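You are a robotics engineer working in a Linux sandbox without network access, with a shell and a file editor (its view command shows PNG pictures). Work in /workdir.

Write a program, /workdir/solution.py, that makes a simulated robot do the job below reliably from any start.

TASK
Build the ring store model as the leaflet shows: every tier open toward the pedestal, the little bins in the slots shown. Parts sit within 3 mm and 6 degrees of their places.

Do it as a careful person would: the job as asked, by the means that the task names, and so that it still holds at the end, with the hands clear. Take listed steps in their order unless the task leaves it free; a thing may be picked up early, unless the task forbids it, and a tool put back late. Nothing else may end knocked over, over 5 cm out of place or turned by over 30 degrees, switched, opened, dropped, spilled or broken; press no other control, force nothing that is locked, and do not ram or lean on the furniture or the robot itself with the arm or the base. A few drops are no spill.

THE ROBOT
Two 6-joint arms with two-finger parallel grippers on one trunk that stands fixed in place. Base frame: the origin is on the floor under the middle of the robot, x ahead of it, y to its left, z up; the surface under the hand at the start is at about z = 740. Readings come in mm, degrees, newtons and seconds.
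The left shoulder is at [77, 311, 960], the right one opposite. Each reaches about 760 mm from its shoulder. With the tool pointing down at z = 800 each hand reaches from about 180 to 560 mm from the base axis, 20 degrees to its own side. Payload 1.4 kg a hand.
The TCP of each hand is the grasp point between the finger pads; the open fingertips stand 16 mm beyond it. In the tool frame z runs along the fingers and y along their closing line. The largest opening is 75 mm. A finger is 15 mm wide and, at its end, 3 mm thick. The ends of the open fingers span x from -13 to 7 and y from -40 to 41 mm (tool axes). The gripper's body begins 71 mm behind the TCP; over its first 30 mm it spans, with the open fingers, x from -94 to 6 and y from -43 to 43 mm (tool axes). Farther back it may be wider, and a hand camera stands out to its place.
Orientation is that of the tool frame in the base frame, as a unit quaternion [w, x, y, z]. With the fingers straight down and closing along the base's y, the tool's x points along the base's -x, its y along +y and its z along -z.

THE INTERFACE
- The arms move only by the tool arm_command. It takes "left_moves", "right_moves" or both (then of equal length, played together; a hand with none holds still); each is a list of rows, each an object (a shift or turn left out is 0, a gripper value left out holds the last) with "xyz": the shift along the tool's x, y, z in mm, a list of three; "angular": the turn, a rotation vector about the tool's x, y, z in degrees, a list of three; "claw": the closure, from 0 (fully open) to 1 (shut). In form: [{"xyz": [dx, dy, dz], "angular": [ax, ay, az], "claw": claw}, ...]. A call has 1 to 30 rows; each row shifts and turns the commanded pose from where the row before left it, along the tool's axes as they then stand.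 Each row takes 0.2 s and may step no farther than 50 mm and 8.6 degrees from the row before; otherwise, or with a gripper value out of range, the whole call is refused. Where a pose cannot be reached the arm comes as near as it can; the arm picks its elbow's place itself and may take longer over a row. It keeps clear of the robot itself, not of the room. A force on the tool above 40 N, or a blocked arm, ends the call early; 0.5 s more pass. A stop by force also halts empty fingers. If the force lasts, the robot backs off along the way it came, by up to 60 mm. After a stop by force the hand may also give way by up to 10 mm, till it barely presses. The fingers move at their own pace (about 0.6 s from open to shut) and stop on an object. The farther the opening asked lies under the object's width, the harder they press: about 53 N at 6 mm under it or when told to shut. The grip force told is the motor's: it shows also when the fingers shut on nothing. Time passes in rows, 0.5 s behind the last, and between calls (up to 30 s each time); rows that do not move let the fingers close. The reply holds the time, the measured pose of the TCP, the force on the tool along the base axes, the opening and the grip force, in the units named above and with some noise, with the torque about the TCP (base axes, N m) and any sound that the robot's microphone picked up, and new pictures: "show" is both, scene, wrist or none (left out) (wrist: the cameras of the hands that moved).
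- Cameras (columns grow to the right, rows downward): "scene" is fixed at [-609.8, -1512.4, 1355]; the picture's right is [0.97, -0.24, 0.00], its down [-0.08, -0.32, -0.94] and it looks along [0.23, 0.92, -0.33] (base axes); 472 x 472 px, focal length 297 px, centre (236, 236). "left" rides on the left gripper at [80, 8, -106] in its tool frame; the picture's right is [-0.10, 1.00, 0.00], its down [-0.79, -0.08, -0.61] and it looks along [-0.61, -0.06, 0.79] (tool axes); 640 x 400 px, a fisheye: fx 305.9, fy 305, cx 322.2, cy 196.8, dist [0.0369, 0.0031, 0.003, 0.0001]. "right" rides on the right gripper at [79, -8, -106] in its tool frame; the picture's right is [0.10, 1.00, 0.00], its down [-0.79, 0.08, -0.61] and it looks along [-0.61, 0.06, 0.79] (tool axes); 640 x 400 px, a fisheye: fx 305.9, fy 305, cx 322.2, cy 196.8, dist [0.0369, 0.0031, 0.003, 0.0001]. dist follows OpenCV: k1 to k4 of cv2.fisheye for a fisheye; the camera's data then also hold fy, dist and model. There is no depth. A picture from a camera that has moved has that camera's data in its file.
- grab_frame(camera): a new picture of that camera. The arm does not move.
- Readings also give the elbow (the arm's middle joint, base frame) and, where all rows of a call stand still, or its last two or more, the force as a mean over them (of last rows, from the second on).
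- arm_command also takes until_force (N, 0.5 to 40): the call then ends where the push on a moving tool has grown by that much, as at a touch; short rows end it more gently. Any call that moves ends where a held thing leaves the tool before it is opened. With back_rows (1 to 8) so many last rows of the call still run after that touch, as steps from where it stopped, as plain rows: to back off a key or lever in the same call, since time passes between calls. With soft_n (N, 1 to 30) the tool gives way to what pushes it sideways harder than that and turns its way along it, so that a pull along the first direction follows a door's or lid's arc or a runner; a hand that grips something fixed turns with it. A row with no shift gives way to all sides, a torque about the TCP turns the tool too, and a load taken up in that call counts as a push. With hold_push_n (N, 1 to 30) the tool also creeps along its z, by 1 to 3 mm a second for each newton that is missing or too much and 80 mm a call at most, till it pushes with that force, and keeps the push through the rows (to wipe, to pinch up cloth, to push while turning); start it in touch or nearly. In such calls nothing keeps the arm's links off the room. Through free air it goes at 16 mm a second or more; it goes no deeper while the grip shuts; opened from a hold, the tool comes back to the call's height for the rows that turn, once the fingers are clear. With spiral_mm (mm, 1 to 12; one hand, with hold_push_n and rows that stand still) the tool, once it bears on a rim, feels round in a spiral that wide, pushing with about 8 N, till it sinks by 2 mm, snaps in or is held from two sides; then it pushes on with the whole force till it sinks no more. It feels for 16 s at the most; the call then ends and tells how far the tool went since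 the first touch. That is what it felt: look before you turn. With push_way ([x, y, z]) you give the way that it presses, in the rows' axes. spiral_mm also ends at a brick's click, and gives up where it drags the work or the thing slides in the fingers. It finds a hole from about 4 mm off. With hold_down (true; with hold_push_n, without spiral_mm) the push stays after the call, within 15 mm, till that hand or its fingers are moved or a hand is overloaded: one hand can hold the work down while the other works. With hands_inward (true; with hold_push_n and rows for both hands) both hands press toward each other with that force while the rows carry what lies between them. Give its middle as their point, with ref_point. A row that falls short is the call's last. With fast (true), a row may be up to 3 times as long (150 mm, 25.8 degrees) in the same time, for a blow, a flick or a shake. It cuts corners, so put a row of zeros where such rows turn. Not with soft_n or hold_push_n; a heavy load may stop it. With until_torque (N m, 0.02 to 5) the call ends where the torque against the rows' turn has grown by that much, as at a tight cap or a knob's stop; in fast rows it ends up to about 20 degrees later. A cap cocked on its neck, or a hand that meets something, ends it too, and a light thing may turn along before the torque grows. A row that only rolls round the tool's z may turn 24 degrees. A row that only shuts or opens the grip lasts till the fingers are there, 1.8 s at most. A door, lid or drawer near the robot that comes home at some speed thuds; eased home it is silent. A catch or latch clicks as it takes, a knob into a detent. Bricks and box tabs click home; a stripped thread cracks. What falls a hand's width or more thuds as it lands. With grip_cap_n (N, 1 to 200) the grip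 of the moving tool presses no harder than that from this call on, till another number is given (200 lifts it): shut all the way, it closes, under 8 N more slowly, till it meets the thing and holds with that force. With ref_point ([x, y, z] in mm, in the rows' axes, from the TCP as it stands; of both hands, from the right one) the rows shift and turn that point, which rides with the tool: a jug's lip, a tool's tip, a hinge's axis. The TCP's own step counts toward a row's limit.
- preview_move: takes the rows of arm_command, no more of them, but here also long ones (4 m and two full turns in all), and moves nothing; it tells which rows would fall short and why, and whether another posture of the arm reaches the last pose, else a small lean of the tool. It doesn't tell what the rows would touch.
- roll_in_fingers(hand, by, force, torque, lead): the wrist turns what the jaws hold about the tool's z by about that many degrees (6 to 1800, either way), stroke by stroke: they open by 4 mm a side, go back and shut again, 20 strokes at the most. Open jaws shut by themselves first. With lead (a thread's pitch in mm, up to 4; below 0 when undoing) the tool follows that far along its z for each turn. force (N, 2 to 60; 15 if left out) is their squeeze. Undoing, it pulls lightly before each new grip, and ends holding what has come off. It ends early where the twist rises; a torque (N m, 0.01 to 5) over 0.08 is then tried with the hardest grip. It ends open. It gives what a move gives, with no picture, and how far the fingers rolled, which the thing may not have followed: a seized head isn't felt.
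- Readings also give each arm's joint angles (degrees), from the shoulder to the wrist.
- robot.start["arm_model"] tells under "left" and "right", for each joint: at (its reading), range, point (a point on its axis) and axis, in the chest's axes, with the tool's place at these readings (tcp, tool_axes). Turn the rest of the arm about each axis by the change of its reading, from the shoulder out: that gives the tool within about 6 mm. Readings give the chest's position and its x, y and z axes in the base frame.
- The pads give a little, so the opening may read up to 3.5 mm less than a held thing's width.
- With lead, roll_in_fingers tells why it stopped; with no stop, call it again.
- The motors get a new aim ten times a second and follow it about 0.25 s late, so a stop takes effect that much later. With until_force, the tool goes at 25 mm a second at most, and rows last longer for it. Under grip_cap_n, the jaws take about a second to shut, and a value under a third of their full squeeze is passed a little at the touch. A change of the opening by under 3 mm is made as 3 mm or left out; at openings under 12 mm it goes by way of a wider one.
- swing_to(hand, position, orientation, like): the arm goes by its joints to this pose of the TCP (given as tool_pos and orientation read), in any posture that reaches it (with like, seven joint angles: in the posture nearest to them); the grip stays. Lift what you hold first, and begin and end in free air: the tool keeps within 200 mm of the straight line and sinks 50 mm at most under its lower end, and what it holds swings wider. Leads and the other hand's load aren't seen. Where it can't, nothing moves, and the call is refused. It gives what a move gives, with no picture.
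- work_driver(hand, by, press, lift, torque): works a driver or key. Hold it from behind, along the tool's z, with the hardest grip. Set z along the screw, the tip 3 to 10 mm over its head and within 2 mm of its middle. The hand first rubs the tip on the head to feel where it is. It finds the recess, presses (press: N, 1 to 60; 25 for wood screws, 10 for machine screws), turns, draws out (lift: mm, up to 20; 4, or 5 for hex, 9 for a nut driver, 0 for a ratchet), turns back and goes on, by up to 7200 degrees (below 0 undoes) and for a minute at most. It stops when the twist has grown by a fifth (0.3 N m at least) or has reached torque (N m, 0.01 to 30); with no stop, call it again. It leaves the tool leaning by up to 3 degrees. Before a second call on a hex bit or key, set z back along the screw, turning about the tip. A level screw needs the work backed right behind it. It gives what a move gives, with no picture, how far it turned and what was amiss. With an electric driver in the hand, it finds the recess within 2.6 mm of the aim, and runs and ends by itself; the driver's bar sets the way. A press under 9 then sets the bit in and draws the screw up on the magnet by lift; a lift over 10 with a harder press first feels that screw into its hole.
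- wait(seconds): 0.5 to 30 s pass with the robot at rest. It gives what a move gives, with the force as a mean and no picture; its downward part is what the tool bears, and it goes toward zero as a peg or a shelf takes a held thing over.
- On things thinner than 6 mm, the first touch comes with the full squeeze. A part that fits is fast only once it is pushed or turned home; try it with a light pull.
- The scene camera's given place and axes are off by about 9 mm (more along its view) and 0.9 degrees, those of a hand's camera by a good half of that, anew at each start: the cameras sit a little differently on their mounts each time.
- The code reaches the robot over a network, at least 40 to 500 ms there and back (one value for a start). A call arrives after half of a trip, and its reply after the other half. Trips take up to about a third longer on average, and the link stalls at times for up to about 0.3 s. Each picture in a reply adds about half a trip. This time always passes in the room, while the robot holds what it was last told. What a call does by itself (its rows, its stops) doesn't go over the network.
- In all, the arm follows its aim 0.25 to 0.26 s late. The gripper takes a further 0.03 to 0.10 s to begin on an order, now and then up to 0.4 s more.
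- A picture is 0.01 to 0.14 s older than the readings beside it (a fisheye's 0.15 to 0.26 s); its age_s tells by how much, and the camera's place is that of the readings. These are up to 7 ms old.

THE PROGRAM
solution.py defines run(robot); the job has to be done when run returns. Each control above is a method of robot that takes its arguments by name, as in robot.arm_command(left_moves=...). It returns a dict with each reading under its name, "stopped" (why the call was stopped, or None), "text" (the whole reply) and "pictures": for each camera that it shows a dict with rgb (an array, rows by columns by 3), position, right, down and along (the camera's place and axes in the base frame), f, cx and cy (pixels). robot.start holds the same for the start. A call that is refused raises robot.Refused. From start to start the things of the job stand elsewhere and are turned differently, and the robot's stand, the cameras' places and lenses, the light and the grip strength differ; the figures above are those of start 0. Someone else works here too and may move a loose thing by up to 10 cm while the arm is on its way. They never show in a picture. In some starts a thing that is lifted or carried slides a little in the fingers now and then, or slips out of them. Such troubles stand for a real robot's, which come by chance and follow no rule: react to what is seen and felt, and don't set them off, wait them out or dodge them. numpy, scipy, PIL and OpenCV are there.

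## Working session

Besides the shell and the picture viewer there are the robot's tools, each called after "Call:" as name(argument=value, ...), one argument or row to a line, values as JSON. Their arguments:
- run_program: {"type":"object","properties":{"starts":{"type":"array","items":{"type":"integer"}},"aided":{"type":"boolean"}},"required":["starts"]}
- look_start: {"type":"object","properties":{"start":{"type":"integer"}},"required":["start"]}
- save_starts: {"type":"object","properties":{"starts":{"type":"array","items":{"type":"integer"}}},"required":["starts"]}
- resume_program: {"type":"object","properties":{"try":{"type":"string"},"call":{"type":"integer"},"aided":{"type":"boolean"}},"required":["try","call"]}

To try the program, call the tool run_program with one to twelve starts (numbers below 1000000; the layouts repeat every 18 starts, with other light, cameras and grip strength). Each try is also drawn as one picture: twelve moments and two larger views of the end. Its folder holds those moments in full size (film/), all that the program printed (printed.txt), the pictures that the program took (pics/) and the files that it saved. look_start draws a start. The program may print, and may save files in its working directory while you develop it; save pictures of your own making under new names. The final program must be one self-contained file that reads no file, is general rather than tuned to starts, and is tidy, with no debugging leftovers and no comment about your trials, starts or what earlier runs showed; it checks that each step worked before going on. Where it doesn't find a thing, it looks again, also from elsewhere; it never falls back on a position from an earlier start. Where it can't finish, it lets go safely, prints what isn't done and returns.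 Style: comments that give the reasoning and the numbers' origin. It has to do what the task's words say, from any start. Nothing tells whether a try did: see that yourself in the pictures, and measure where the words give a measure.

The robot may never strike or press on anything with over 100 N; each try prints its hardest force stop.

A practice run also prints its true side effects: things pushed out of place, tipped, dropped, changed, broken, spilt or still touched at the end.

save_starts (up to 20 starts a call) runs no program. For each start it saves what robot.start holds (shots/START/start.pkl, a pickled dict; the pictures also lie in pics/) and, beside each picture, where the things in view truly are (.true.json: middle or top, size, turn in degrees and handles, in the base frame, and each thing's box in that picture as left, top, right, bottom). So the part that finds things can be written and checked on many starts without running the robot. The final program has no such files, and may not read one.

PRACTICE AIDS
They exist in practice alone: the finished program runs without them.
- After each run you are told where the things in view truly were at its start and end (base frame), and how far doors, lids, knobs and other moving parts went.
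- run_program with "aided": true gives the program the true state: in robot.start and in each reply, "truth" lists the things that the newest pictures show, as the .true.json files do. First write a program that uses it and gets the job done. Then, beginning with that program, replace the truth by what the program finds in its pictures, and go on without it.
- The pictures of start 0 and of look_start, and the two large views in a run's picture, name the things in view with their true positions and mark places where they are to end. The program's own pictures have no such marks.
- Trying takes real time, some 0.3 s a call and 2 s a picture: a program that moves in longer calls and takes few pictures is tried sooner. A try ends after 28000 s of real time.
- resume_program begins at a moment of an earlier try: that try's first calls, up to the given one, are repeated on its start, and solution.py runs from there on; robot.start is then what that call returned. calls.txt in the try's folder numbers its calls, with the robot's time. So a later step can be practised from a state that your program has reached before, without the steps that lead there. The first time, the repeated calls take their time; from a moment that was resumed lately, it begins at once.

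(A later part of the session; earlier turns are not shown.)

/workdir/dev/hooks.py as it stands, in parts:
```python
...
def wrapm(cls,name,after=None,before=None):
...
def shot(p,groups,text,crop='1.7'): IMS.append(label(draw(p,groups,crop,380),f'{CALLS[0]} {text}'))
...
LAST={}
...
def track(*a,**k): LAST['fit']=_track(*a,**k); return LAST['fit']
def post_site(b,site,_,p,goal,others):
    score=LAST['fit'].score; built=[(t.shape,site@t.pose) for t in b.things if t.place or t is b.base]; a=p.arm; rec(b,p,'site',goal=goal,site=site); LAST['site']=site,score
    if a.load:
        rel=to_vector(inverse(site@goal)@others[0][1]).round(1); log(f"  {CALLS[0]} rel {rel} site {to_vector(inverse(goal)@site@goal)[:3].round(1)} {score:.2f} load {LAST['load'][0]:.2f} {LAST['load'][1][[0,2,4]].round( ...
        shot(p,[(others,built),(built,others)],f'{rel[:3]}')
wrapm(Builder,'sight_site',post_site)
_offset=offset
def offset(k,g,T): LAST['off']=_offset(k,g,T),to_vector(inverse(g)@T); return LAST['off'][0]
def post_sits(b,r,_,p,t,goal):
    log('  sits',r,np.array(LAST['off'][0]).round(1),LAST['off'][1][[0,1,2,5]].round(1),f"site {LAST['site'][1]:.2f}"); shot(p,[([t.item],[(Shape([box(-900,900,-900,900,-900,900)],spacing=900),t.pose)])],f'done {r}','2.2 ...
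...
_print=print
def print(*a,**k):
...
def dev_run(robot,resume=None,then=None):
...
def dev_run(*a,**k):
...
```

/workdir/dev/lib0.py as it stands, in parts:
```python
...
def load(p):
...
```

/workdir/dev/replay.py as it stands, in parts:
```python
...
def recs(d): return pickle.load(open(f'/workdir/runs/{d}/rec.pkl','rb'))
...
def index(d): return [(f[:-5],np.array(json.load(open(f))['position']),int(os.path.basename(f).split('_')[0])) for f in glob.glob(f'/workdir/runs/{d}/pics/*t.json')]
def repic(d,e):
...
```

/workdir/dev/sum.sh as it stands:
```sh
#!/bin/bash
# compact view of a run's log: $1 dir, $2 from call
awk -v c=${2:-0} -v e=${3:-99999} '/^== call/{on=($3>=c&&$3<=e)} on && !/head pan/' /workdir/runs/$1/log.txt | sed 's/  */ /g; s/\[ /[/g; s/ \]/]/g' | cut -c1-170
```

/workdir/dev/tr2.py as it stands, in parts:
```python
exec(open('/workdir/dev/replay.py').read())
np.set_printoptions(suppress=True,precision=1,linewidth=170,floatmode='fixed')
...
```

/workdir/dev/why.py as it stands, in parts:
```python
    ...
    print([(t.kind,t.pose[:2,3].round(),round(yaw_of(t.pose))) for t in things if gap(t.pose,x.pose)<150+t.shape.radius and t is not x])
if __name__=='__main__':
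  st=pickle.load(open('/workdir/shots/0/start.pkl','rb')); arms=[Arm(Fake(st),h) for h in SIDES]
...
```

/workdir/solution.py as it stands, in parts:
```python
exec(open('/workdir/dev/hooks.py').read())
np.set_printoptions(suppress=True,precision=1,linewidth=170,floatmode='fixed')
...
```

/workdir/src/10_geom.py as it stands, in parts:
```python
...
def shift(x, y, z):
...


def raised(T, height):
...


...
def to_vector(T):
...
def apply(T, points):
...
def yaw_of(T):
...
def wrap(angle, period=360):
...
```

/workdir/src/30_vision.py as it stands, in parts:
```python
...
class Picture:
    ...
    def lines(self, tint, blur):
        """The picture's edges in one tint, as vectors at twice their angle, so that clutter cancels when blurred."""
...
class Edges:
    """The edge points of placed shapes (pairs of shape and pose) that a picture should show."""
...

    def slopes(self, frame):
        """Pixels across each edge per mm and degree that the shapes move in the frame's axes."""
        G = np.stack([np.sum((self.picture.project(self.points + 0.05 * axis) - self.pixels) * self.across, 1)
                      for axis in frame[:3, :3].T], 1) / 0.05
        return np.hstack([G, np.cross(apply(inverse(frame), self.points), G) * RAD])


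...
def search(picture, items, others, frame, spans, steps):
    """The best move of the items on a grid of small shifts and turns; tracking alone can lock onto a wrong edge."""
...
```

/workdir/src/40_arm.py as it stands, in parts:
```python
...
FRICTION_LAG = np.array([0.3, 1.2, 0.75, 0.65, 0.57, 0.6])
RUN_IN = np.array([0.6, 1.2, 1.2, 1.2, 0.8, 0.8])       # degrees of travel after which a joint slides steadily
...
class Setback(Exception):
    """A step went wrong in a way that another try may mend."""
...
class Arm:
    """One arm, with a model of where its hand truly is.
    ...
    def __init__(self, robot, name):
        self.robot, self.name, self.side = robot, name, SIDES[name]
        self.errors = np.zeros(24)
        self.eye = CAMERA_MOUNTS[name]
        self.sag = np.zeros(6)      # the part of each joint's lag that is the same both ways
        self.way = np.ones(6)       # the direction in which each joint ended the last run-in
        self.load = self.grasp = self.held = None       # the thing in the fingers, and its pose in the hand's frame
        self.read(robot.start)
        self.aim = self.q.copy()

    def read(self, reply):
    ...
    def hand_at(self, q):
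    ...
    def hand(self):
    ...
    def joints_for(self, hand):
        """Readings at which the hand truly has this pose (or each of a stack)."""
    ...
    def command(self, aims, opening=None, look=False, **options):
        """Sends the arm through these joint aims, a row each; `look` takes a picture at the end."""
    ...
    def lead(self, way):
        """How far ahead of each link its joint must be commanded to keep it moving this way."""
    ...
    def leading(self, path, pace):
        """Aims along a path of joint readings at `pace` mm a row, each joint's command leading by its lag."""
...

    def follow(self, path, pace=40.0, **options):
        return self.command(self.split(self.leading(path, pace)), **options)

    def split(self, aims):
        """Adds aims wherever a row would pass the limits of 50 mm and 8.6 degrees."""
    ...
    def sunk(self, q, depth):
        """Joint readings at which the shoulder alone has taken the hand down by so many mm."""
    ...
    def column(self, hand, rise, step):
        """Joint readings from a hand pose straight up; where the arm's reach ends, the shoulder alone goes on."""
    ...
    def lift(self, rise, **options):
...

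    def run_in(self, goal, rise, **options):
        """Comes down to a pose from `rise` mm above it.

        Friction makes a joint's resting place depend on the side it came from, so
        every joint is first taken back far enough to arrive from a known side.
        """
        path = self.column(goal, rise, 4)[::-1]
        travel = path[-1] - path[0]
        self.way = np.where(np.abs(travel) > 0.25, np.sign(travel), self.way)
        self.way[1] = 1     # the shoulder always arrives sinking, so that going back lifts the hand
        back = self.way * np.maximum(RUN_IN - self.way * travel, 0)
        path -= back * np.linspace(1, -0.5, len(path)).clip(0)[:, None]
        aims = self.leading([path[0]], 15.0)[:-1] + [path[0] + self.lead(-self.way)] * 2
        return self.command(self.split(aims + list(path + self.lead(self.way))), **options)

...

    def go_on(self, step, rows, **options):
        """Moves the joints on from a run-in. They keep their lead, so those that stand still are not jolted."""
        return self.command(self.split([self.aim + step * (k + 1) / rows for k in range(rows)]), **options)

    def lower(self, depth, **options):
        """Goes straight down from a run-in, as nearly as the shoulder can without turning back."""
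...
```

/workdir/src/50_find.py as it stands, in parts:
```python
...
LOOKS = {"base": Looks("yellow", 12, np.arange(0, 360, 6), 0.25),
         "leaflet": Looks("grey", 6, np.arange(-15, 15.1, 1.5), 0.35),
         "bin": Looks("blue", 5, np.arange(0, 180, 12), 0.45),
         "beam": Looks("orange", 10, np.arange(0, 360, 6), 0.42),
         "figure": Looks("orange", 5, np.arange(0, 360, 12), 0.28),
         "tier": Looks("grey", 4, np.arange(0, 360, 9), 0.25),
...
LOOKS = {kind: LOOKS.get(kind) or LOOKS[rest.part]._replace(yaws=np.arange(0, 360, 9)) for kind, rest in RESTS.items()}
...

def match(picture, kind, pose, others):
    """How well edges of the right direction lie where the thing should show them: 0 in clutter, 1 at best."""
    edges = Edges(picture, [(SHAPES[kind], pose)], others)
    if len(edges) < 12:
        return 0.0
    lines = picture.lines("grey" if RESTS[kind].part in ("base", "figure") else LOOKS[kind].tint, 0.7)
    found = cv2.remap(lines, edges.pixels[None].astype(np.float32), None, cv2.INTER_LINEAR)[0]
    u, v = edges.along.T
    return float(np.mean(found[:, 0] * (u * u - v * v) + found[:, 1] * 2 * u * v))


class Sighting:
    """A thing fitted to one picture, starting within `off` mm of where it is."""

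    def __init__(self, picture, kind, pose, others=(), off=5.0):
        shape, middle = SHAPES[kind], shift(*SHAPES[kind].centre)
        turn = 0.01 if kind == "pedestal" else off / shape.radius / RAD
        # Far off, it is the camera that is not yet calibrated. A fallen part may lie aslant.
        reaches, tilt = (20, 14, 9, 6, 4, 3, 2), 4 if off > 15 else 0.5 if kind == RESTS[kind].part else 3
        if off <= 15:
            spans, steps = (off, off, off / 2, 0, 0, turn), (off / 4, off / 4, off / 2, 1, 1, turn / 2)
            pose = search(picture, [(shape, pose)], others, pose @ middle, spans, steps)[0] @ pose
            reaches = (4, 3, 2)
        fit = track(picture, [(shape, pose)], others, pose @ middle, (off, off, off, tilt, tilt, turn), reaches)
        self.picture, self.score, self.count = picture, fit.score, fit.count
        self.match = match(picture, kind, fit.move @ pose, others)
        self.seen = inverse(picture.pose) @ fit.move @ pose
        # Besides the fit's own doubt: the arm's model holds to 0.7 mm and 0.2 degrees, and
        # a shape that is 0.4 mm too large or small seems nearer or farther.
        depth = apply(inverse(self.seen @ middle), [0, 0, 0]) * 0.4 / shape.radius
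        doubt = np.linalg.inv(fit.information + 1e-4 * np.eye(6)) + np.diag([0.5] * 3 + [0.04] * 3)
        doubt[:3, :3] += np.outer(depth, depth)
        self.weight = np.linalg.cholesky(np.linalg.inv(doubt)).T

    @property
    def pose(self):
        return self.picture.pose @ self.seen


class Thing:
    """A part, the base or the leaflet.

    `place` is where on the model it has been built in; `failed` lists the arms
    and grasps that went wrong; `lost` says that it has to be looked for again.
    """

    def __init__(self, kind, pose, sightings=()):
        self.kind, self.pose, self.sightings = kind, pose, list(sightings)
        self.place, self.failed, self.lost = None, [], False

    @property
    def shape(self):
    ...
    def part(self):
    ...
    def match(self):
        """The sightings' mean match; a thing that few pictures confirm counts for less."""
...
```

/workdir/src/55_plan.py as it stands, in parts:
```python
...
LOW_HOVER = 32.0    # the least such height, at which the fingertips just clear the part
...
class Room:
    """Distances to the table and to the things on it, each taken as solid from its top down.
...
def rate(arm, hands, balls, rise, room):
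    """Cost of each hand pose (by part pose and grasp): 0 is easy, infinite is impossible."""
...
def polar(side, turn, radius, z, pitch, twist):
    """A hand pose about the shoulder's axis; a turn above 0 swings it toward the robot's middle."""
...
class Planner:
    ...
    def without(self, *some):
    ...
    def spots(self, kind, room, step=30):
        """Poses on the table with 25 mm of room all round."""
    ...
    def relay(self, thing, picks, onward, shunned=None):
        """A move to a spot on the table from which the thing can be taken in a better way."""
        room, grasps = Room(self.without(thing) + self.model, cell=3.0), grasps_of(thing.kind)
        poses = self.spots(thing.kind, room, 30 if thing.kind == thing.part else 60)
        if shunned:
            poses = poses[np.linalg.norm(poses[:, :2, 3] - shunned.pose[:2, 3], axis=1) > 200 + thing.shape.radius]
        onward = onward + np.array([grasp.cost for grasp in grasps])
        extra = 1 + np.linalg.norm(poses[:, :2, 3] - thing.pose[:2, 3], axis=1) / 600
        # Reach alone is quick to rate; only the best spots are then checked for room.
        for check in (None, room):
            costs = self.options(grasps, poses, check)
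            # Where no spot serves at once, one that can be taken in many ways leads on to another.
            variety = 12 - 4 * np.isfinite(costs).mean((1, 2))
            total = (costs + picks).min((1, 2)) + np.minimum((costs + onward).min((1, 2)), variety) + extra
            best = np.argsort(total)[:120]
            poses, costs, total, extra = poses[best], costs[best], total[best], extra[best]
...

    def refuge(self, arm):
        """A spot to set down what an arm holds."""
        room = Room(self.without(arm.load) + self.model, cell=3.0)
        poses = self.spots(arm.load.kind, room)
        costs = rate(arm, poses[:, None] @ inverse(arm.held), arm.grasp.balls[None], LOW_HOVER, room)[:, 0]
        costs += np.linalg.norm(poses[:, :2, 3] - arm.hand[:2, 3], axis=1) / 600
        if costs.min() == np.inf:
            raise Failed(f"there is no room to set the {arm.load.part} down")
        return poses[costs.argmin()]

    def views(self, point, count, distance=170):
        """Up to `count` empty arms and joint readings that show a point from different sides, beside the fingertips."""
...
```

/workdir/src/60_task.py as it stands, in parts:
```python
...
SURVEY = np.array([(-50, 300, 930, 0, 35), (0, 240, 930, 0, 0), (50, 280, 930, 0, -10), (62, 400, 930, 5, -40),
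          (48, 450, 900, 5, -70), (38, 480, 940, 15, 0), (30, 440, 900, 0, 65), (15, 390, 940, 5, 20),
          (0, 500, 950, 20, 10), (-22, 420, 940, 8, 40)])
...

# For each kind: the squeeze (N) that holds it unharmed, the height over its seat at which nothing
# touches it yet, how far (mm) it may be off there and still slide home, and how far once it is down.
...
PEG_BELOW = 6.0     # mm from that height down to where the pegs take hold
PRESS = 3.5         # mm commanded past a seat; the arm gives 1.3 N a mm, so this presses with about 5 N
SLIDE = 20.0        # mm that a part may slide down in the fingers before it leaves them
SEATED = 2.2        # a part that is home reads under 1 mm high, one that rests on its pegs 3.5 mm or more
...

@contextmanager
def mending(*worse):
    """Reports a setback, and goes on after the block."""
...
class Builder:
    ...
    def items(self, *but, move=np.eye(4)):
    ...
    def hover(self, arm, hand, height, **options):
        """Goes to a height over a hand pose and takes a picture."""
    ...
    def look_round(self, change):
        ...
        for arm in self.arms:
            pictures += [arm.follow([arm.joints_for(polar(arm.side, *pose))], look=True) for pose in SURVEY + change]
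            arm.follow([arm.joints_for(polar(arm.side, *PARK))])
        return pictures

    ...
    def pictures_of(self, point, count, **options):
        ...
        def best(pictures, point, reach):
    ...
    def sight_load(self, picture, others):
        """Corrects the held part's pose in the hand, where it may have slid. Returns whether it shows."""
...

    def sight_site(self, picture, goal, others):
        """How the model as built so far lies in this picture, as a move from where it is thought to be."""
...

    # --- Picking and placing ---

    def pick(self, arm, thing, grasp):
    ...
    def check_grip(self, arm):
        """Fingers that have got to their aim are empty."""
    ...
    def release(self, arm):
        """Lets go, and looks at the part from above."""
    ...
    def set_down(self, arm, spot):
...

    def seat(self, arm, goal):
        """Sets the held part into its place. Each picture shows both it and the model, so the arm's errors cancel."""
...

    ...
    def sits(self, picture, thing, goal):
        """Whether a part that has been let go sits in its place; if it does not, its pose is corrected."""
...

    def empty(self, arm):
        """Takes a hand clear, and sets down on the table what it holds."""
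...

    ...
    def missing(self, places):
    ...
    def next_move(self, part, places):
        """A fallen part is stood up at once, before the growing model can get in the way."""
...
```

```bash
cd /workdir; cat > dev/tsite.py <<'EOF'
exec(open('/workdir/dev/replay.py').read())
def agree(p,items,others):
    e=Edges(p,items,others); found=cv2.remap(p.lines('grey',.7),e.pixels[None].astype(np.float32),None,cv2.INTER_LINEAR)[0]; u,v=e.along.T
    return float(np.mean(found[:,0]*(u*u-v*v)+found[:,1]*2*u*v))
def site(p,built,others,goal,span,step,zs=4):
    move,s=search(p,built,others,goal,(span,span,zs,0,0,0),(step,step,2,1,1,1)); b=[(sh,move@T) for sh,T in built]
    fit=track(p,b,others,move@goal,(3,3,3,.5,.5,.5),(4,3,2)); m=fit.move@move
    return to_vector(inverse(goal)@m@goal)[:3].round(1),round(s,2),round(fit.score,2),round(agree(p,[(sh,m@T) for sh,T in built],others),2)
if __name__=='__main__':
  for d in sys.argv[1:]:
    R=recs(d); S={r['call']:r for r in R if r['tag']=='site'}; last=-9
    for r in R:
        if r['tag']!='load': continue
        first=r['call']-last>6; last=r['call']
        s=S.get(r['call']) or next((S[c] for c in sorted(S) if c>r['call']),None)
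        if not first or s is None: continue
        p=repic(d,r); th=r['things']; built=[(SHAPES[k],T) for k,T,pl in th if pl or k=='base']; oth=[(SHAPES[th[r['i']][0]],p.hand@r['held'])]
        if gap(p.hand@r['held'],s['goal'])>30: continue
        t=time.time(); a=site(p,built,oth,s['goal'],6,1.2); t1=time.time(); b=site(p,built,oth,s['goal'],12,1.5,6); t2=time.time()
        if np.abs(a[0]-b[0]).max()>.4 or a[3]<.5 or r['call'] not in S: print(d,r['call'],r['call'] in S,th[r['i']][0],*a,'|',*b,f'{t1-t:.2f} {t2-t1:.2f}')
EOF
python dev/tsite.py 027_start5 027_start6 027_start7 027_start8
```

```text
027_start6 85 True tier [2.1 0.4 0.7] 0.51 0.7 0.48 | [2.1 0.4 0.7] 0.5 0.7 0.48 0.07 0.08
027_start6 285 False tier [-0.7 -1.3  1.6] 0.41 0.54 0.59 | [-0.7 -1.3  1.6] 0.42 0.54 0.59 0.13 0.14
027_start6 308 False tier [ 1.8 -5.5  0.8] 0.3 0.48 0.52 | [ 1.7 -6.8  1.8] 0.3 0.45 0.43 0.11 0.11
027_start7 401 False bin [-1.2  1.7  1.3] 0.36 0.52 0.48 | [-1.2  1.7  1.3] 0.35 0.52 0.48 0.17 0.18
027_start7 423 True bin [-2.5  0.8  1.1] 0.38 0.56 0.47 | [-2.5  0.8  1.1] 0.38 0.56 0.47 0.20 0.21
```

```bash
cd /workdir; cp -r src /tmp/src_ctx6; python - <<'EOF'
import re
def sub(f,a,b):
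    s=open(f).read(); assert s.count(a)==1,(f,a,s.count(a)); open(f,'w').write(s.replace(a,b))
A='src/40_arm.py'
sub(A,"""        self.way = np.ones(6)       # the direction in which each joint ended the last run-in
""","""        self.doubt = 4.0            # the variance of that, relative to a single reading's
        self.way = np.ones(6)       # the direction in which each joint ended the last run-in
""")
sub(A,"""    def follow(self, path, pace=40.0, **options):
""","""    def follow(self, path, pace=40.0, **options):
        self.doubt += np.abs(path[-1] - self.q).max() / 8       # the sag changes with the posture
""")
s=open(A).read()
i=s.index("    def run_in("); j=s.index("    def go_on(")
s=s[:i]+'''    def run_in(self, goal, rise):
        """Comes down to a pose from `rise` mm above it.

        Friction makes a joint's resting place depend on the side it came from, so every
        joint is first taken back far enough to arrive the way it will go on further down.
        """
        path = self.column(goal, rise, 4)[::-1]
        travel = path[-1] - path[0]
        onward = np.nan_to_num(self.joints_for(raised(goal, -30)) - path[-1])
        self.way = np.where(np.abs(onward) > 0.25, np.sign(onward), self.way)
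        self.way[1] = 1     # the shoulder always arrives sinking, so that going back lifts the hand
        back = self.way * np.maximum(RUN_IN - self.way * travel, 0)
        path -= back * np.linspace(1, -0.5, len(path)).clip(0)[:, None]
        aims = self.leading([path[0]], 15.0)[:-1] + [path[0] + self.lead(-self.way)] * 2
        aims += list(path + self.lead(self.way))
        self.command(self.split(aims + aims[-1:] * 4))      # the joints creep on for about a second
        # They also stick and slip, so that one reading of their lag counts only in part.
        gain = self.doubt / (self.doubt + 1)
        self.sag += gain * (self.aim - self.q - self.sag - self.way * FRICTION_LAG)
        self.doubt = gain + 0.12

    def line_up(self, goal, rise, within, points=np.zeros((1, 3))):
        """Runs in to a pose in free air until the readings put these points of the hand within so many mm sideways."""
        for attempt in range(10):
            self.run_in(goal, 14 if attempt else rise)
            high = self.hand[2, 3] - goal[2, 3]
            misses = apply(self.hand_at(self.sunk(self.links, high)), points) - apply(goal, points)
            if np.linalg.norm(misses[:, :2], axis=1).max() < within * (1 + attempt / 10) and abs(high) < 4:
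                return

'''+s[j:]
open(A,'w').write(s)

F='src/50_find.py'
s=open(F).read()
i=s.index("def match("); j=s.index("class Sighting")
s=s[:i]+'''def match(picture, kind, pose, others):
    tint = "grey" if RESTS[kind].part in ("base", "figure") else LOOKS[kind].tint
    return Edges(picture, [(SHAPES[kind], pose)], others).match(tint)


'''+s[j:]
open(F,'w').write(s)
sub('src/30_vision.py','''    def slopes(self, frame):''','''    def match(self, tint):
        """How well edges of the right direction lie at the points: 0 in clutter, 1 at best."""
        if len(self) < 12:
            return 0.0
        found = cv2.remap(self.picture.lines(tint, 0.7), self.pixels[None].astype(np.float32), None, cv2.INTER_LINEAR)[0]
        u, v = self.along.T
        return float(np.mean(found[:, 0] * (u * u - v * v) + found[:, 1] * 2 * u * v))

    def slopes(self, frame):''')
sub(F,'''    `place` is where on the model it has been built in; `failed` lists the arms
    and grasps that went wrong; `lost` says that it has to be looked for again.''','''    `place` is where on the model it has been built in; `failed` lists the arms and grasps that went
    wrong where it stands; `moves` counts its moves; `lost` says that it has to be looked for again.''')
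sub(F,"self.place, self.failed, self.lost = None, [], False","self.place, self.failed, self.moves, self.lost = None, [], 0, False")
P='src/55_plan.py'
sub(P,"extra = 1 + np.linalg.norm(poses","extra = 1 + thing.moves / 2 + np.linalg.norm(poses")
sub(P,'''        """A spot to set down what an arm holds."""
        room = Room(self.without(arm.load) + self.model, cell=3.0)
        poses = self.spots(arm.load.kind, room)
''','''        """A spot to set down what an arm holds; the one that it was taken from will do."""
        room = Room(self.without(arm.load) + self.model, cell=3.0)
        poses = self.spots(arm.load.kind, room)
        if arm.load.pose[2, 3] < TABLE_Z + 5 and arm.grasp in ...:
            pass
''')
EOF
grep -n "BIN_RISE" src/*.py
```

```text
src/55_plan.py:9:BIN_RISE = 50.0     # a bin has to come in over its tier's studs
src/55_plan.py:256:            rise = BIN_RISE if kind == "bin" else LOW_HOVER
```

```bash
cd /workdir; python - <<'EOF'
def sub(f,a,b):
    s=open(f).read(); assert s.count(a)==1,(f,a,s.count(a)); open(f,'w').write(s.replace(a,b))
P='src/55_plan.py'
s=open(P).read()
i=s.index("    def refuge("); j=s.index("    def views(")
s=s[:i]+'''    def refuge(self, arm):
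        """A spot to set down what an arm holds; as the last choice, the one that it came from."""
        room = Room(self.without(arm.load) + self.model, cell=3.0)
        poses = self.spots(arm.load.kind, room)
        costs = rate(arm, poses[:, None] @ inverse(arm.held), arm.grasp.balls[None], LOW_HOVER, room)[:, 0]
        costs += np.linalg.norm(poses[:, :2, 3] - arm.hand[:2, 3], axis=1) / 600
        return poses[costs.argmin()] if np.isfinite(costs).any() else arm.origin

'''+s[j:]
open(P,'w').write(s)
sub(P,"BIN_RISE = 50.0     # a bin","BIN_RISE = 58.0     # a bin")
sub('src/40_arm.py',"""        self.read(robot.start)
""","""        self.origin = None          # where on the table that thing came from
        self.read(robot.start)
""")
T='src/60_task.py'
s=open(T).read()
i=s.index("# For each kind: the squeeze"); j=s.index("PRESS = 3.5")
s=s[:i]+'''# For each kind: the squeeze (N) that holds it unharmed, the height over its seat at which it is lined up
# without touching anything, and the height at which it has to be in line: there its pegs take hold.
Handling = namedtuple("Handling", "squeeze clear catch")
HANDLING = {"tier": Handling(20, 11, 4), "bin": Handling(8, 44, 16), "beam": Handling(25, 14, 4),
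            "sign": Handling(15, 11, 4), "pedestal": Handling(15, 14, 7), "figure": Handling(15, 13, 6)}
PLAY = 1.2          # mm that a part may be out of line and still slide home
PLACED = 2.5        # mm that it may then stand aside: the task allows 3, the rest is for the measurement's error
'''+s[j:]
i=s.index("def offset("); j=s.index("@contextmanager")
s=s[:i]+'''def feet_of(kind):
    return SHAPES[kind].corners[SHAPES[kind].corners[:, 2] < 0.1]


class Offset:
    """How far a part is off a goal: its `shift`, the most that any of it stands `aside`, its `height` and `turn`."""

    def __init__(self, kind, goal, pose):
        E = inverse(goal) @ pose
        E = E @ rot(2, wrap(yaw_of(E), SYMMETRY.get(kind, 360)) - yaw_of(E))
        moved = apply(E, feet_of(kind)) - feet_of(kind)
        self.shift, self.height = goal[:2, :2] @ moved[:, :2].mean(0), moved[:, 2].mean()
        self.aside, self.turn = np.linalg.norm(moved[:, :2], axis=1).max(), np.linalg.norm(to_vector(E)[3:])

    def home(self, allowance=0.0):
        return self.height < SEATED + allowance and np.linalg.norm(self.shift) < PLACED + allowance and self.turn < 4


class Fitting:
    """Sets a held part into its place. Each picture shows both it and the model, so the arm's errors cancel."""

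    def __init__(self, builder, arm, place):
        self.builder, self.arm, self.place, self.site = builder, arm, place, np.eye(4)
        self.kind, self.handling = arm.load.kind, HANDLING[arm.load.kind]
        self.measure(builder.hover(arm, place @ inverse(arm.held), min(self.handling.clear + 20, 50) + SLIDE))

    def goal(self, aside, height):
        return shift(*aside, height) @ self.site @ self.place

    def measure(self, picture):
        builder, arm = self.builder, self.arm
        builder.check_grip(arm)
        if not builder.sight_load(picture, builder.items(arm.load, move=self.site)):
            raise Setback(f"the {self.kind} does not show in the fingers")
        self.site = builder.sight_site(picture, self.place, [(arm.load.shape, picture.hand @ arm.held)], self.site)
        return Offset(self.kind, self.site @ self.place, picture.hand @ arm.held)

    def line_up(self, hand, rise, within):
        self.arm.line_up(hand, rise, within, apply(self.arm.held, feet_of(self.kind)))
        return self.measure(self.arm.command([self.arm.aim], look=True))

    def press_home(self, descend, height):
        off = self.measure(descend(height + PRESS, look=True))
        if off.height > SEATED and off.aside < 2.5:       # in line, but friction has taken up the press
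            off = self.measure(descend(min(off.height, 4) + PRESS / 2, look=True))
        return off

    def onto_pegs(self):
        """Pegs do not guide a part that is out of line, so it only goes down when the picture says that it will fit."""
        arm, (_, clear, catch) = self.arm, self.handling
        misses = waits = 0
        for attempt in range(40):
            # In case the pictures mislead, each miss moves the aim on along a sunflower's spiral.
            aside = 0.5 * np.sqrt(misses) * rot(2, 137.5 * misses)[:2, 0]
            q = arm.sunk(arm.joints_for(self.goal(aside, catch) @ inverse(arm.held)), catch - clear)
            off = self.line_up(arm.hand_at(q), 14 if attempt else 20, 0.8 * PLAY)
            landing = arm.hand_at(arm.sunk(arm.links, off.height - catch)) @ arm.held
            if Offset(self.kind, self.goal(aside, catch), landing).aside > PLAY * (1.1 + waits / 6):
                waits += 1
                continue
            off = self.press_home(arm.sink, off.height)
            if off.home():
                return True
            misses, waits = misses + 1, 0
            arm.follow([arm.sunk(arm.links, off.height - clear - 10)], 4)
        return False

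    def into_tier(self):
        """A bin comes straight down between the posts; it is checked while its rim is still above them."""
        arm, (_, clear, catch) = self.arm, self.handling
        aside = np.zeros(2)
        for attempt in range(12):
            above = self.line_up(self.goal(aside, clear) @ inverse(arm.held), 14, PLAY)
            if np.linalg.norm(above.shift - aside) > 2 * PLAY * (1 + attempt / 6):
                continue
            off = self.measure(arm.lower(above.height - catch, look=True))
            aside += 0.6 * (above.shift - off.shift - aside)        # what it drifts on the way down
            if np.linalg.norm(off.shift) < PLAY * (1.4 + attempt / 8):
                off = self.press_home(arm.lower, off.height)
                if off.home():
                    return True
            arm.lift(clear + 10 - off.height)
        return False


'''+s[j:]
i=s.index("    def sight_site("); j=s.index("    # --- Picking and placing")
s=s[:i]+'''    def sight_site(self, picture, goal, others, site=np.eye(4)):
        """How the model as built so far lies in this picture, as a move from where it is thought to be."""
        def built(move):
            return [(thing.shape, move @ thing.pose) for thing in self.things if thing.place or thing is self.base]

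        fits = []
        for span in (6, 15):
            spans, steps = (span, span, 2 * (span // 3), 0, 0, 0), (1.2, 1.2, 2, 1, 1, 1)
            move = search(picture, built(site), others, site @ goal, spans, steps)[0] @ site
            move = track(picture, built(move), others, move @ goal, (3, 3, 3, 0.5, 0.5, 0.5), (4, 3, 2)).move @ move
            fits.append((Edges(picture, built(move), others).match("grey"), move))
            if fits[-1][0] > 0.45:
                break
        # Right fits match by 0.43 or more, those that are far off by under 0.2.
        best, move = max(fits, key=lambda fit: fit[0])
        if best < 0.33:
            self.base.lost = True
            raise Setback("the model does not show where it was")
        return move

'''+s[j:]
i=s.index("    def seat("); j=s.index("    def empty(")
s=s[:i]+'''    def sits(self, picture, thing, goal, site):
        """Whether a part that has been let go sits in its place; if it does not, its pose is corrected."""
        site = self.sight_site(picture, goal, [thing.item], site)
        sighting = Sighting(picture, thing.kind, site @ goal, self.items(thing, move=site), 5)
        thing.lost = sighting.match < LOOKS[thing.kind].least
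        if thing.lost:
            raise Setback(f"the {thing.kind} is not where it was put")
        good = Offset(thing.kind, site @ goal, sighting.pose).home(0.3)
        thing.pose = goal if good else inverse(site) @ sighting.pose
        return good

    def carry(self, move):
        arm, thing = move.arm, move.thing
        turn = RESTS[thing.kind].pose @ inverse(RESTS[move.kind].pose)
        self.pick(arm, thing, move.grasp)
        arm.held, arm.origin, thing.kind = arm.held @ turn, thing.pose @ turn, move.kind
        if move.place is None:
            thing.failed, thing.moves = [], thing.moves + 1
            return self.set_down(arm, move.goal)
        for _ in range(3):
            fitting = Fitting(self, arm, move.goal)
            if not (fitting.into_tier() if thing.kind == "bin" else fitting.onto_pegs()):
                break
            if self.sits(self.release(arm), thing, move.goal, fitting.site):
                thing.place = move.place
                return
            self.pick(arm, thing, move.grasp)
        raise Setback(f"the {move.place} does not go home")

'''+s[j:]
open(T,'w').write(s)
sub(T,'''            pictures += [arm.follow([arm.joints_for(polar(arm.side, *pose))], look=True) for pose in SURVEY + change]
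''','''            for pose in SURVEY + change:
                with mending():
                    pictures.append(arm.follow([arm.joints_for(polar(arm.side, *pose))], look=True))
''')
H='dev/hooks.py'
s=open(H).read()
s=s.replace("def post_site(b,site,_,p,goal,others):\n    score=LAST['fit'].score; built=[(t.shape,site@t.pose) for t in b.things if t.place or t is b.base];","def post_site(b,site,_,p,goal,others,*x):\n    built=[(t.shape,site@t.pose) for t in b.things if t.place or t is b.base]; score=Edges(p,built,others).match('grey');")
s=s.replace("""_offset=offset
def offset(k,g,T): LAST['off']=_offset(k,g,T),to_vector(inverse(g)@T); return LAST['off'][0]
def post_sits(b,r,_,p,t,goal):""","""wrapm(Offset,'__init__',lambda o,r,_,k,g,T:LAST.__setitem__('off',((o.aside,o.height,o.turn),to_vector(inverse(g)@T))))
def post_sits(b,r,_,p,t,goal,site):""")
open(H,'w').write(s)
EOF
cat > dev/lastfirst.py <<'EOF'
exec(open('/workdir/dev/hooks.py').read())
OUT=open('out.txt','w')
def out(*a): _print(*a,file=OUT,flush=True)
TR={}
_rd=Arm.read
def read(a,r):
    _rd(a,r)
    T=r.get('truth')
    if T and r.get('pictures'):
        if isinstance(T,dict): T=T.get('things',T)
        for t in T: TR[t['name']]=t
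Arm.read=read
def then(b):
    b.steps=b.steps[7:]
    for step in b.steps:
        while b.missing(step):
            b.attempt(b.next_move(step[0].kind,b.missing(step)))
        for p in b.pictures_of((b.base.pose@step[0].pose)[:3,3]+[0,0,20],3,distance=110):
            t=[t for t in b.things if t.place==step[0].name][0]
            site=b.sight_site(p,t.pose,[t.item]); s=Sighting(p,t.kind,site@t.pose,b.items(t,move=site),5)
            out(t.kind,to_vector(inverse(site@b.base.pose@step[0].pose)@s.pose).round(1),round(s.match,2),'goal yaw',round(yaw_of(inverse(b.base.pose)@t.pose))); shot(p,[([(t.shape,site@t.pose)],[])],'nominal','1.5')
        for k,t in TR.items():
            if not any(x in k for x in('tier','bin','beam')): out('   ',t)
def run(robot): dev_run(robot,None,then)
EOF
cp dev/lastfirst.py solution.py; python -c "
exec(open('/workdir/dev/dev.py').read())"; head -c 600 shots/3/pics/*scene.true.json
```

```text
{"time_s": 0.0, "things": [{"name": "model base", "centre": [445.0, -10.0, 751.0], "size": [280.0, 220.0, 22.0], "yaw": -90.0, "tilt": 0, "foot_top_z": [740.0, 762.0], "box": [308, 239, 364, 269]}, {"name": "rack tier", "centre": [274.0, 192.0, 762.0], "size": [58.0, 56.0, 44.0], "yaw": -3.0, "tilt": 0, "foot_top_z": [740.0, 784.0]}, {"name": "rack tier", "centre": [277.0, 62.0, 762.0], "size": [58.0, 56.0, 44.0], "yaw": -81.0, "tilt": 0, "foot_top_z": [740.0, 784.0], "box": [296, 240, 309, 251]}, {"name": "rack tier", "centre": [289.0, 434.0, 762.0], "size": [58.0, 56.0, 44.0], "yaw": 105.0, 
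```

Call:
run_program(
  starts=[3,8],
  aided=true,
)

```text
start 3: the program ran to its end; ended at 2159 s after 765 calls; force stops 0; side effects: none; picture: runs/031_start3/film.png
truly, at the start (base frame, mm): model base middle [445.0, -10.0, 751.0], turned -90.0 degrees; rack tier middle [274.0, 192.0, 762.0], turned -3.0 degrees; rack tier middle [277.0, 62.0, 762.0], turned -81.0 degrees; rack tier middle [289.0, 434.0, 762.0], turned 105.0 degrees; model bin middle [275.0, -49.0, 755.0], turned 60.0 degrees; model bin middle [598.0, -246.0, 755.0], turned -18.0 degrees; rack tier middle [305.0, 305.0, 762.0], turned 178.0 degrees; rack tier middle [365.0, 198.0, 762.0], turned 144.0 degrees; rack tier middle [372.0, 407.0, 762.0], turned -5.0 degrees; model bin middle [295.0, -347.0, 755.0], turned 83.0 degrees; model bin middle [441.0, -361.0, 755.0], turned 70.0 degrees; rack tier middle [685.0, 313.0, 762.0], turned 143.0 degrees; rack tier middle [467.0, 280.0, 762.0], turned 65.0 degrees; rack tier middle [471.0, 431.0, 762.0], turned 53.0 degrees; model bin middle [365.0, -230.0, 755.0], turned 61.0 degrees; model bin middle [595.0, -163.0, 755.0], turned -166.0 degrees
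truly, at the end (base frame, mm): model base middle [445.0, -10.0, 751.0], turned -90.0 degrees; rack tier middle [274.0, 192.0, 762.0], turned -3.0 degrees; rack tier middle [277.0, 62.0, 762.0], turned -81.0 degrees; rack tier middle [289.0, 434.0, 762.0], turned 105.0 degrees; model bin middle [275.0, -49.0, 755.0], turned 60.0 degrees; model bin middle [598.0, -246.0, 755.0], turned -18.0 degrees; rack tier middle [305.0, 305.0, 762.0], turned 178.0 degrees; rack tier middle [365.0, 198.0, 762.0], turned 144.0 degrees; model bin middle [295.0, -347.0, 755.0], turned 83.0 degrees; model bin middle [441.0, -361.0, 755.0], turned 70.0 degrees; rack tier middle [685.0, 313.0, 762.0], turned 143.0 degrees; rack tier middle [467.0, 280.0, 762.0], turned 65.0 degrees; rack tier middle [471.0, 431.0, 762.0], turned 53.0 degrees; model bin middle [365.0, -230.0, 755.0], turned 61.0 degrees; model bin middle [595.0, -163.0, 755.0], turned -166.0 degrees; model bin middle [527.0, -383.0, 755.0], turned -92.0 degrees
Setback: the sign does not go home.
Setback: the sign does not go home.
Setback: the sign does not go home.
calls 765 real 967 missing []

start 8: the program ran to its end; ended at 991 s after 400 calls; force stops 0; side effects: none; picture: runs/031_start8/film.png
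truly, at the start (base frame, mm): model base middle [433.0, 30.0, 751.0], turned -89.0 degrees; rack tier middle [247.0, 243.0, 762.0], turned -87.0 degrees; rack tier middle [238.0, 57.0, 762.0], turned -95.0 degrees; rack tier middle [252.0, 473.0, 762.0], turned 95.0 degrees; model bin middle [444.0, -166.0, 755.0], turned -2.0 degrees; model bin middle [253.0, -192.0, 755.0], turned 1.0 degrees; rack tier middle [349.0, 226.0, 762.0], turned -161.0 degrees; rack tier middle [376.0, 337.0, 762.0], turned 36.0 degrees; rack tier middle [335.0, 435.0, 762.0], turned -105.0 degrees; model bin middle [289.0, -392.0, 755.0], turned 45.0 degrees; model bin middle [363.0, -236.0, 755.0], turned 107.0 degrees; rack tier middle [263.0, 347.0, 762.0], turned 83.0 degrees; rack tier middle [674.0, 263.0, 762.0], turned 71.0 degrees; rack tier middle [432.0, 480.0, 762.0], turned -38.0 degrees; model bin middle [232.0, -40.0, 755.0], turned -107.0 degrees; model bin middle [279.0, -483.0, 755.0], turned -166.0 degrees
truly, at the end (base frame, mm): model base middle [433.0, 30.0, 751.0], turned -89.0 degrees; rack tier middle [247.0, 243.0, 762.0], turned -87.0 degrees; rack tier middle [238.0, 57.0, 762.0], turned -95.0 degrees; rack tier middle [252.0, 473.0, 762.0], turned 95.0 degrees; model bin middle [444.0, -166.0, 755.0], turned -2.0 degrees; model bin middle [253.0, -192.0, 755.0], turned 1.0 degrees; rack tier middle [349.0, 226.0, 762.0], turned -161.0 degrees; rack tier middle [376.0, 337.0, 762.0], turned 36.0 degrees; rack tier middle [335.0, 435.0, 762.0], turned -105.0 degrees; model bin middle [289.0, -392.0, 755.0], turned 45.0 degrees; model bin middle [363.0, -236.0, 755.0], turned 107.0 degrees; rack tier middle [263.0, 347.0, 762.0], turned 83.0 degrees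; rack tier middle [674.0, 263.0, 762.0], turned 71.0 degrees; rack tier middle [432.0, 480.0, 762.0], turned -38.0 degrees; model bin middle [232.0, -40.0, 755.0], turned -107.0 degrees; model bin middle [279.0, -483.0, 755.0], turned -166.0 degrees
Setback: the sign does not go home.
calls 400 real 456 missing []
```

```bash
cd /workdir; for s in 3 8; do cut -c1-200 runs/031_start$s/out.txt; done; dev/sum.sh 031_start3 | grep -v "    call\|call [0-9]* \['" | head -70
```

```text
sign [ 1.4  1.2  3.1  0.2 -0.2 -0.3] 0.82 goal yaw 0
sign [ 0.1 -0.   1.1  0.  -0.1 -0.5] 0.58 goal yaw 0
sign [ 0.8 -1.   3.5  0.2  0.  -0.4] 0.77 goal yaw 0
    {'name': 'model base', 'centre': [445.0, -10.0, 751.0], 'size': [280.0, 220.0, 22.0], 'yaw': -90.0, 'tilt': 0, 'foot_top_z': [740.0, 762.0]}
pedestal [ 0.1 -0.3 -0.3 -0.2 -0.1 45. ] 0.68 goal yaw 45
pedestal [ 0.2 -0.1 -0.  -0.  -0.1 45. ] 0.79 goal yaw 45
pedestal [ 0.1 -0.2 -0.2  0.  -0.1 45. ] 0.81 goal yaw 45
    {'name': 'model base', 'centre': [445.0, -10.0, 751.0], 'size': [280.0, 220.0, 22.0], 'yaw': -90.0, 'tilt': 0, 'foot_top_z': [740.0, 762.0]}
figure [-1.1  0.6  3.2  0.1  0.2  0.8] 0.59 goal yaw 0
figure [-1.1 -1.2  1.9 -0.1  0.   0.4] 0.6 goal yaw 0
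figure [ 1.2 -0.5  1.9 -0.   0.   0. ] 0.58 goal yaw 0
    {'name': 'model base', 'centre': [445.0, -10.0, 751.0], 'size': [280.0, 220.0, 22.0], 'yaw': -90.0, 'tilt': 0, 'foot_top_z': [740.0, 762.0]}
sign [ 2.   0.3  4.4  0.1 -0.1  0.3] 0.86 goal yaw 0
sign [-0.1 -0.4  1.7  0.2 -0.1  0.1] 0.63 goal yaw 0
sign [ 0.8  1.8  3.9 -0.1 -0.2  0.2] 0.72 goal yaw 0
    {'name': 'model base', 'centre': [433.0, 30.0, 751.0], 'size': [280.0, 220.0, 22.0], 'yaw': -89.0, 'tilt': 0, 'foot_top_z': [740.0, 762.0]}
pedestal [-0.2 -0.8 -0.9 -0.1  0.1 45. ] 0.64 goal yaw 45
pedestal [ 0.2 -0.2  0.5 -0.2 -0.2 45. ] 0.82 goal yaw 45
pedestal [ 0.  -0.4 -0.   0.  -0.1 45. ] 0.81 goal yaw 45
    {'name': 'model base', 'centre': [433.0, 30.0, 751.0], 'size': [280.0, 220.0, 22.0], 'yaw': -89.0, 'tilt': 0, 'foot_top_z': [740.0, 762.0]}
figure [-1.   0.8  2.8 -0.3  0.2  0.1] 0.6 goal yaw 0
figure [ 1.  -1.   2.1 -0.1 -0.3 -0.7] 0.58 goal yaw 0
figure [-0.8 -1.3  1.5 -0.2  0.  -0.6] 0.58 goal yaw 0
    {'name': 'model base', 'centre': [433.0, 30.0, 751.0], 'size': [280.0, 220.0, 22.0], 'yaw': -89.0, 'tilt': 0, 'foot_top_z': [740.0, 762.0]}
== call 24 real 54 sign [513. -285. 20.] Rw59y-90p10 cost 0.0 -> sign 
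 sight 0.80 moved [-2.1 1.3 1.3 0.5]
 sight 0.76 moved [0.6 1.3 1. -0.]
 grip 0 59.6 13.8
 30 rel [0.3 1.6 51.6 0.7 0.4 0.6] site [-0.4 0.4 0.1] 0.67 load 0.79 [-0.4 -1.5 0.4] f [6. 4. -0.]
 33 rel [1.1 -2.8 9. -1.1 -0.2 -0.5] site [-0.5 0.9 0.3] 0.65 load 0.72 [0.2 -0.2 -0.1] f [0. -0. 2.]
 34 rel [0.7 -1.7 6.9 -0.9 -0. -0.6] site [-0.8 0.4 0.6] 0.69 load 0.73 [0. -0. 0.] f [-4. -3. 8.]
 35 rel [0.7 -1.7 6.9 -0.8 0. -0.6] site [-1. 0.2 0.9] 0.69 load 0.75 [0. -0.1 0.] f [-4. -2. 10.]
 39 rel [2.2 -4.1 11.5 -1.1 -0.4 -0.2] site [-0.7 0.7 0.6] 0.65 load 0.71 [-0. 0. 0.] f [1. -0. 2.]
 40 rel [0.9 -2.1 7. -0.6 0.1 -0.4] site [-0.7 0.3 0.9] 0.69 load 0.74 [0.1 -0.1 0.] f [-4. -3. 8.]
 41 rel [0.9 -2.1 6.9 -0.6 0.1 -0.5] site [-0.8 0.1 1.1] 0.69 load 0.74 [-0.1 0.1 0.] f [-3. -3. 10.]
 47 rel [0.8 -4.7 9.1 -1.2 -0.5 0.] site [-0.5 1. 0.6] 0.67 load 0.72 [0.7 4.1 -0.3] f [1. -0. 2.]
 50 rel [1. -3.9 12. -1.3 -0.6 0.] site [-0.6 0.7 0.4] 0.65 load 0.73 [0.2 -0.2 -0.1] f [0. -2. 2.]
 51 rel [-0.5 -1.6 7.2 -0.9 -0.1 0.1] site [-0.6 0.7 0.7] 0.68 load 0.72 [-0. 0. -0.] f [-4. -3. 8.]
 52 rel [-0.5 -1.3 7.4 -0.8 -0. 0.1] site [-0.6 0.4 0.9] 0.67 load 0.72 [0.2 -0.2 -0.1] f [-4. -4. 11.]
 56 rel [3.4 -3.8 10.8 -0.9 -0.5 0.2] site [-0.8 0.5 0.5] 0.66 load 0.73 [-0.1 0.1 0.1] f [-0. 0. 1.]
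 57 rel [2.3 -2.7 7.5 -0.7 -0.2 0.1] site [-0.3 0.8 0.6] 0.69 load 0.71 [0.2 -0.2 -0.1] f [-5. -3. 7.]
 60 rel [3. -2.7 12.4 -1.3 -0.7 -0.1] site [-0.3 0.9 0.3] 0.67 load 0.73 [-0. 0.1 0.] f [1. 0. 3.]
 61 rel [1.5 -0.3 7.4 -0.8 -0.3 -0.2] site [-1.1 0.4 0.8] 0.67 load 0.71 [-0. -0. 0.] f [-3. -2. 8.]
 62 rel [1.5 -0.3 7.4 -0.7 -0.1 -0.1] site [-0.9 0.5 1.] 0.69 load 0.72 [0.1 -0.1 -0.1] f [-4. -4. 12.]
 66 rel [1.5 -4.8 11.3 -0.8 -0.5 0.1] site [-0.6 0.6 0.5] 0.66 load 0.72 [-0.1 0.1 0.1] f [-0. -1. 3.]
 67 rel [0. -2.6 7.5 -0.4 -0.2 -0.] site [-0.8 0.7 0.7] 0.69 load 0.73 [0.1 -0.2 -0.1] f [-4. -4. 8.]
 72 rel [3.1 -2.9 11.1 -0.8 -0.5 0.1] site [-1. 0.6 0.2] 0.67 load 0.73 [-0.1 0.1 0.1] f [0. 0. 3.]
 73 rel [2.1 -1.3 7.5 -0.5 -0.2 -0.1] site [-1. 0.9 0.4] 0.69 load 0.72 [0.1 -0.1 -0.] f [-4. -3. 8.]
 78 rel [1.4 -3.2 11.2 -1. -0.6 0.] site [-1. 0.7 0.2] 0.66 load 0.73 [-0.1 0.1 0.1] f [0. -0. 3.]
 79 rel [0.3 -1.5 7.4 -0.6 -0.3 -0.1] site [-0.9 1.2 0.5] 0.68 load 0.71 [0.1 -0.1 -0.1] f [-2. -3. 10.]
 80 rel [0.5 -1.1 7.4 -0.5 -0.2 -0.2] site [-1.3 0.6 0.8] 0.69 load 0.72 [0. -0.1 -0.] f [-5. -3. 11.]
 83 rel [1.9 -4.1 11.2 -0.8 -0.5 -0.] site [-1.1 0.4 0.2] 0.66 load 0.73 [-0.1 0.1 0.1] f [1. -1. 3.]
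 84 rel [1. -2.8 7.5 -0.5 -0.1 -0.2] site [-1.1 0.8 0.4] 0.68 load 0.71 [0. 0. -0.1] f [-3. -3. 8.]
 88 rel [3.3 -1.5 11.5 -1.1 -0.6 0.] site [-1.6 0.6 0.5] 0.67 load 0.71 [-0. -0. 0.1] f [0. -0. 3.]
 89 rel [2. 0.4 7.4 -0.7 -0.1 -0.2] site [-1.4 0.3 0.7] 0.68 load 0.69 [0. -0. -0.1] f [-3. -4. 8.]
 90 rel [2.1 0.2 7.4 -0.6 -0.1 -0.1] site [-1.6 0.3 0.9] 0.69 load 0.71 [-0. -0. 0.] f [-4. -3. 11.]
 93 rel [0.2 -3.6 11.1 -0.8 -0.5 -0.1] site [-1.6 0.7 0.3] 0.66 load 0.72 [0. -0. -0.] f [1. -0. 2.]
 94 rel [-0.7 -2.5 7.5 -0.7 -0.2 -0.2] site [-1.1 0.6 0.8] 0.68 load 0.72 [0. -0. 0.] f [-3. -1. 8.]
 97 rel [3.2 -3.1 10.7 -0.8 -0.5 -0.1] site [-1.8 0.7 0.1] 0.67 load 0.73 [-0.1 0.2 0.1] f [0. -2. 2.]
 98 rel [2.5 -1.5 7.6 -0.9 -0.2 -0.3] site [-1.2 0.5 0.6] 0.68 load 0.71 [0.2 -0.3 -0.2] f [-3. -3. 8.]
 102 rel [1.6 -1.9 11.2 -0.9 -0.8 0.] site [-1.3 0.7 0.3] 0.67 load 0.72 [-0.2 0.3 0.2] f [1. 0. 3.]
 103 rel [-0.4 2.5 2.5 -0.2 -0.1 -0.2] site [-1.4 0.4 0.5] 0.68 load 0.78 [0. -0.6 -0.3] f [-3. -1. 6.]
 107 rel [1.6 -6.3 12.1 -0.7 -1. 0.] site [-1.4 0.9 0.2] 0.66 load 0.71 [-0.2 0.2 0.2] f [0. -1. 2.]
 108 rel [0.3 -4.4 7.4 -0.4 -0.6 0.1] site [-1.7 0.8 0.7] 0.68 load 0.72 [0.1 -0.1 -0.1] f [-2. -2. 8.]
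 113 rel [3.4 -1.6 11.5 -0.9 -0.8 -0.1] site [-1.6 1. 0.3] 0.67 load 0.72 [-0. 0. 0.1] f [1. -1. 2.]
 114 rel [2.6 0.7 7.3 -0.7 -0.3 -0.2] site [-1.9 0.1 0.7] 0.69 load 0.70 [0. -0. -0.] f [-4. -3. 9.]
 118 rel [-0.3 -3.4 8.7 -1. -0.6 0.4] site [-1.7 0.8 0.2] 0.68 load 0.74 [0.6 2.4 -0.3] f [-1. -1. 2.]
 121 rel [-0.4 -2.9 11.6 -1. -0.6 -0.2] site [-1.7 0.6 0.3] 0.67 load 0.75 [0. -0. -0.] f [1. -0. 3.]
 122 rel [-1.4 -1.5 7.5 -0.8 -0.4 -0.1] site [-1.6 0.8 0.8] 0.68 load 0.75 [0.1 -0.1 -0.1] f [-3. -2. 8.]
 123 rel [-1.3 -1.6 7.5 -0.6 -0.3 -0.1] site [-1.4 0.9 0.9] 0.69 load 0.74 [-0. 0. 0.] f [-4. -4. 12.]
 127 rel [3.1 -4.8 12.1 -0.8 -0.6 -0.1] site [-1.2 1.1 0.2] 0.66 load 0.74 [-0.1 0.1 0.1] f [1. -1. 2.]
 128 rel [2.2 -3.1 7.7 -0.4 -0.3 -0.] site [-1.4 0.9 0.6] 0.69 load 0.73 [0.1 -0.1 -0.1] f [-3. -2. 8.]
 131 rel [2.4 -0.7 10.8 -1. -0.4 0.3] site [-0.9 1.1 0.4] 0.68 load 0.74 [0.1 -0.1 -0.] f [1. 0. 2.]
 132 rel [-0.1 2.4 3. -0.5 0.4 -0.1] site [-1.2 0.8 0.5] 0.69 load 0.79 [-0. 0. -0.] f [0. -2. 5.]
 137 rel [1.3 -5.8 11.2 -0.8 -0.4 0.1] site [-1.5 0.7 0.4] 0.66 load 0.74 [-0.1 0.1 0.1] f [2. -1. 2.]
 138 rel [0. -3.7 7.7 -0.6 -0.3 0.2] site [-1.4 1.1 0.6] 0.67 load 0.73 [0. -0. -0.1] f [-4. -3. 8.]
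 142 rel [4.2 -3.2 10.1 -1. -0.4 -0.1] site [-1.3 1.1 0.4] 0.68 load 0.74 [-0. 0. 0.] f [1. -1. 2.]
 143 rel [3.5 -2.3 7.6 -0.8 -0.4 -0.1] site [-1. 0.9 0.6] 0.68 load 0.73 [-0. 0. 0.] f [-4. -4. 9.]
 147 rel [0.2 -1.7 11.2 -1.1 -0.6 -0.2] site [-1.3 1. 0.4] 0.66 load 0.74 [0.1 -0.1 -0.] f [0. 0. 2.]
 148 rel [-0.5 -0.3 7.6 -0.9 -0.3 -0.3] site [-1.2 0.5 0.7] 0.68 load 0.74 [-0.1 0.1 -0.1] f [-3. -3. 8.]
 149 rel [-0.3 -0.5 7.5 -0.7 -0.2 -0.3] site [-1.2 0.5 0.9] 0.69 load 0.75 [-0.1 0.1 0.1] f [-4. -4. 11.]
 152 rel [2.4 -6.2 11.9 -0.8 -0.5 -0.2] site [-1.2 1.1 0.4] 0.65 load 0.74 [0. 0. 0.] f [-0. 0. 3.]
 153 rel [1.4 -4.2 7.6 -0.5 -0.2 -0.1] site [-1. 0.9 0.7] 0.68 load 0.73 [0. -0.1 0.] f [-5. -4. 8.]
 158 rel [3. 0.4 10.6 -0.8 -0.5 0.] site [-0.9 0.7 0.3] 0.67 load 0.73 [0.1 -0.1 0.] f [-0. -1. 2.]
 160 rel [3.5 -2. 10.8 -0.9 -0.7 0.1] site [-1.1 1.3 0.2] 0.67 load 0.74 [0. 0. -0.] f [-0. -1. 3.]
 161 rel [2.8 -0.6 7.6 -0.6 -0.4 -0.1] site [-1. 0.7 0.5] 0.68 load 0.75 [-0.1 0.1 0.1] f [-5. -4. 9.]
 164 rel [-0.2 -4.6 11.5 -0.9 -0.6 0.1] site [-1. 0.9 0.5] 0.66 load 0.74 [0. -0. 0.1] f [1. -1. 2.]
 165 rel [-1.2 -3. 7.8 -0.7 -0.1 -0.3] site [-0.7 1.1 0.8] 0.68 load 0.73 [0.1 -0.1 -0.2] f [-3. -3. 9.]
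 170 rel [3.6 -4.7 10.1 -0.9 -0.5 -0.2] site [-0.8 1.2 0.3] 0.67 load 0.74 [0. -0. 0.] f [-1. -1. 3.]
 171 rel [3.2 -3.9 7.7 -0.7 -0.4 -0.1] site [-0.9 0.6 0.6] 0.67 load 0.74 [-0.1 0. 0.1] f [-4. -4. 8.]
 174 rel [1.8 -1.9 11.8 -0.9 -0.4 -0.1] site [-0.6 1.2 0.4] 0.68 load 0.75 [0.1 -0.1 -0.] f [0. -0. 2.]
 175 rel [-0.4 2.3 2.9 -0.5 0.3 -0.4] site [-0.5 0.7 0.5] 0.69 load 0.80 [-0.1 0.1 0.] f [-4. -3. 7.]
 179 rel [0.9 -6.2 10.6 -0.7 -0.8 -0.1] site [-0.6 1.2 0.4] 0.65 load 0.74 [0. 0. 0.] f [0. 0. 2.]
 180 rel [0.4 -5.7 7.6 -0.6 -0.5 -0.3] site [-0.6 1.3 0.7] 0.67 load 0.72 [-0. 0. 0.] f [-1. -2. 8.]
```

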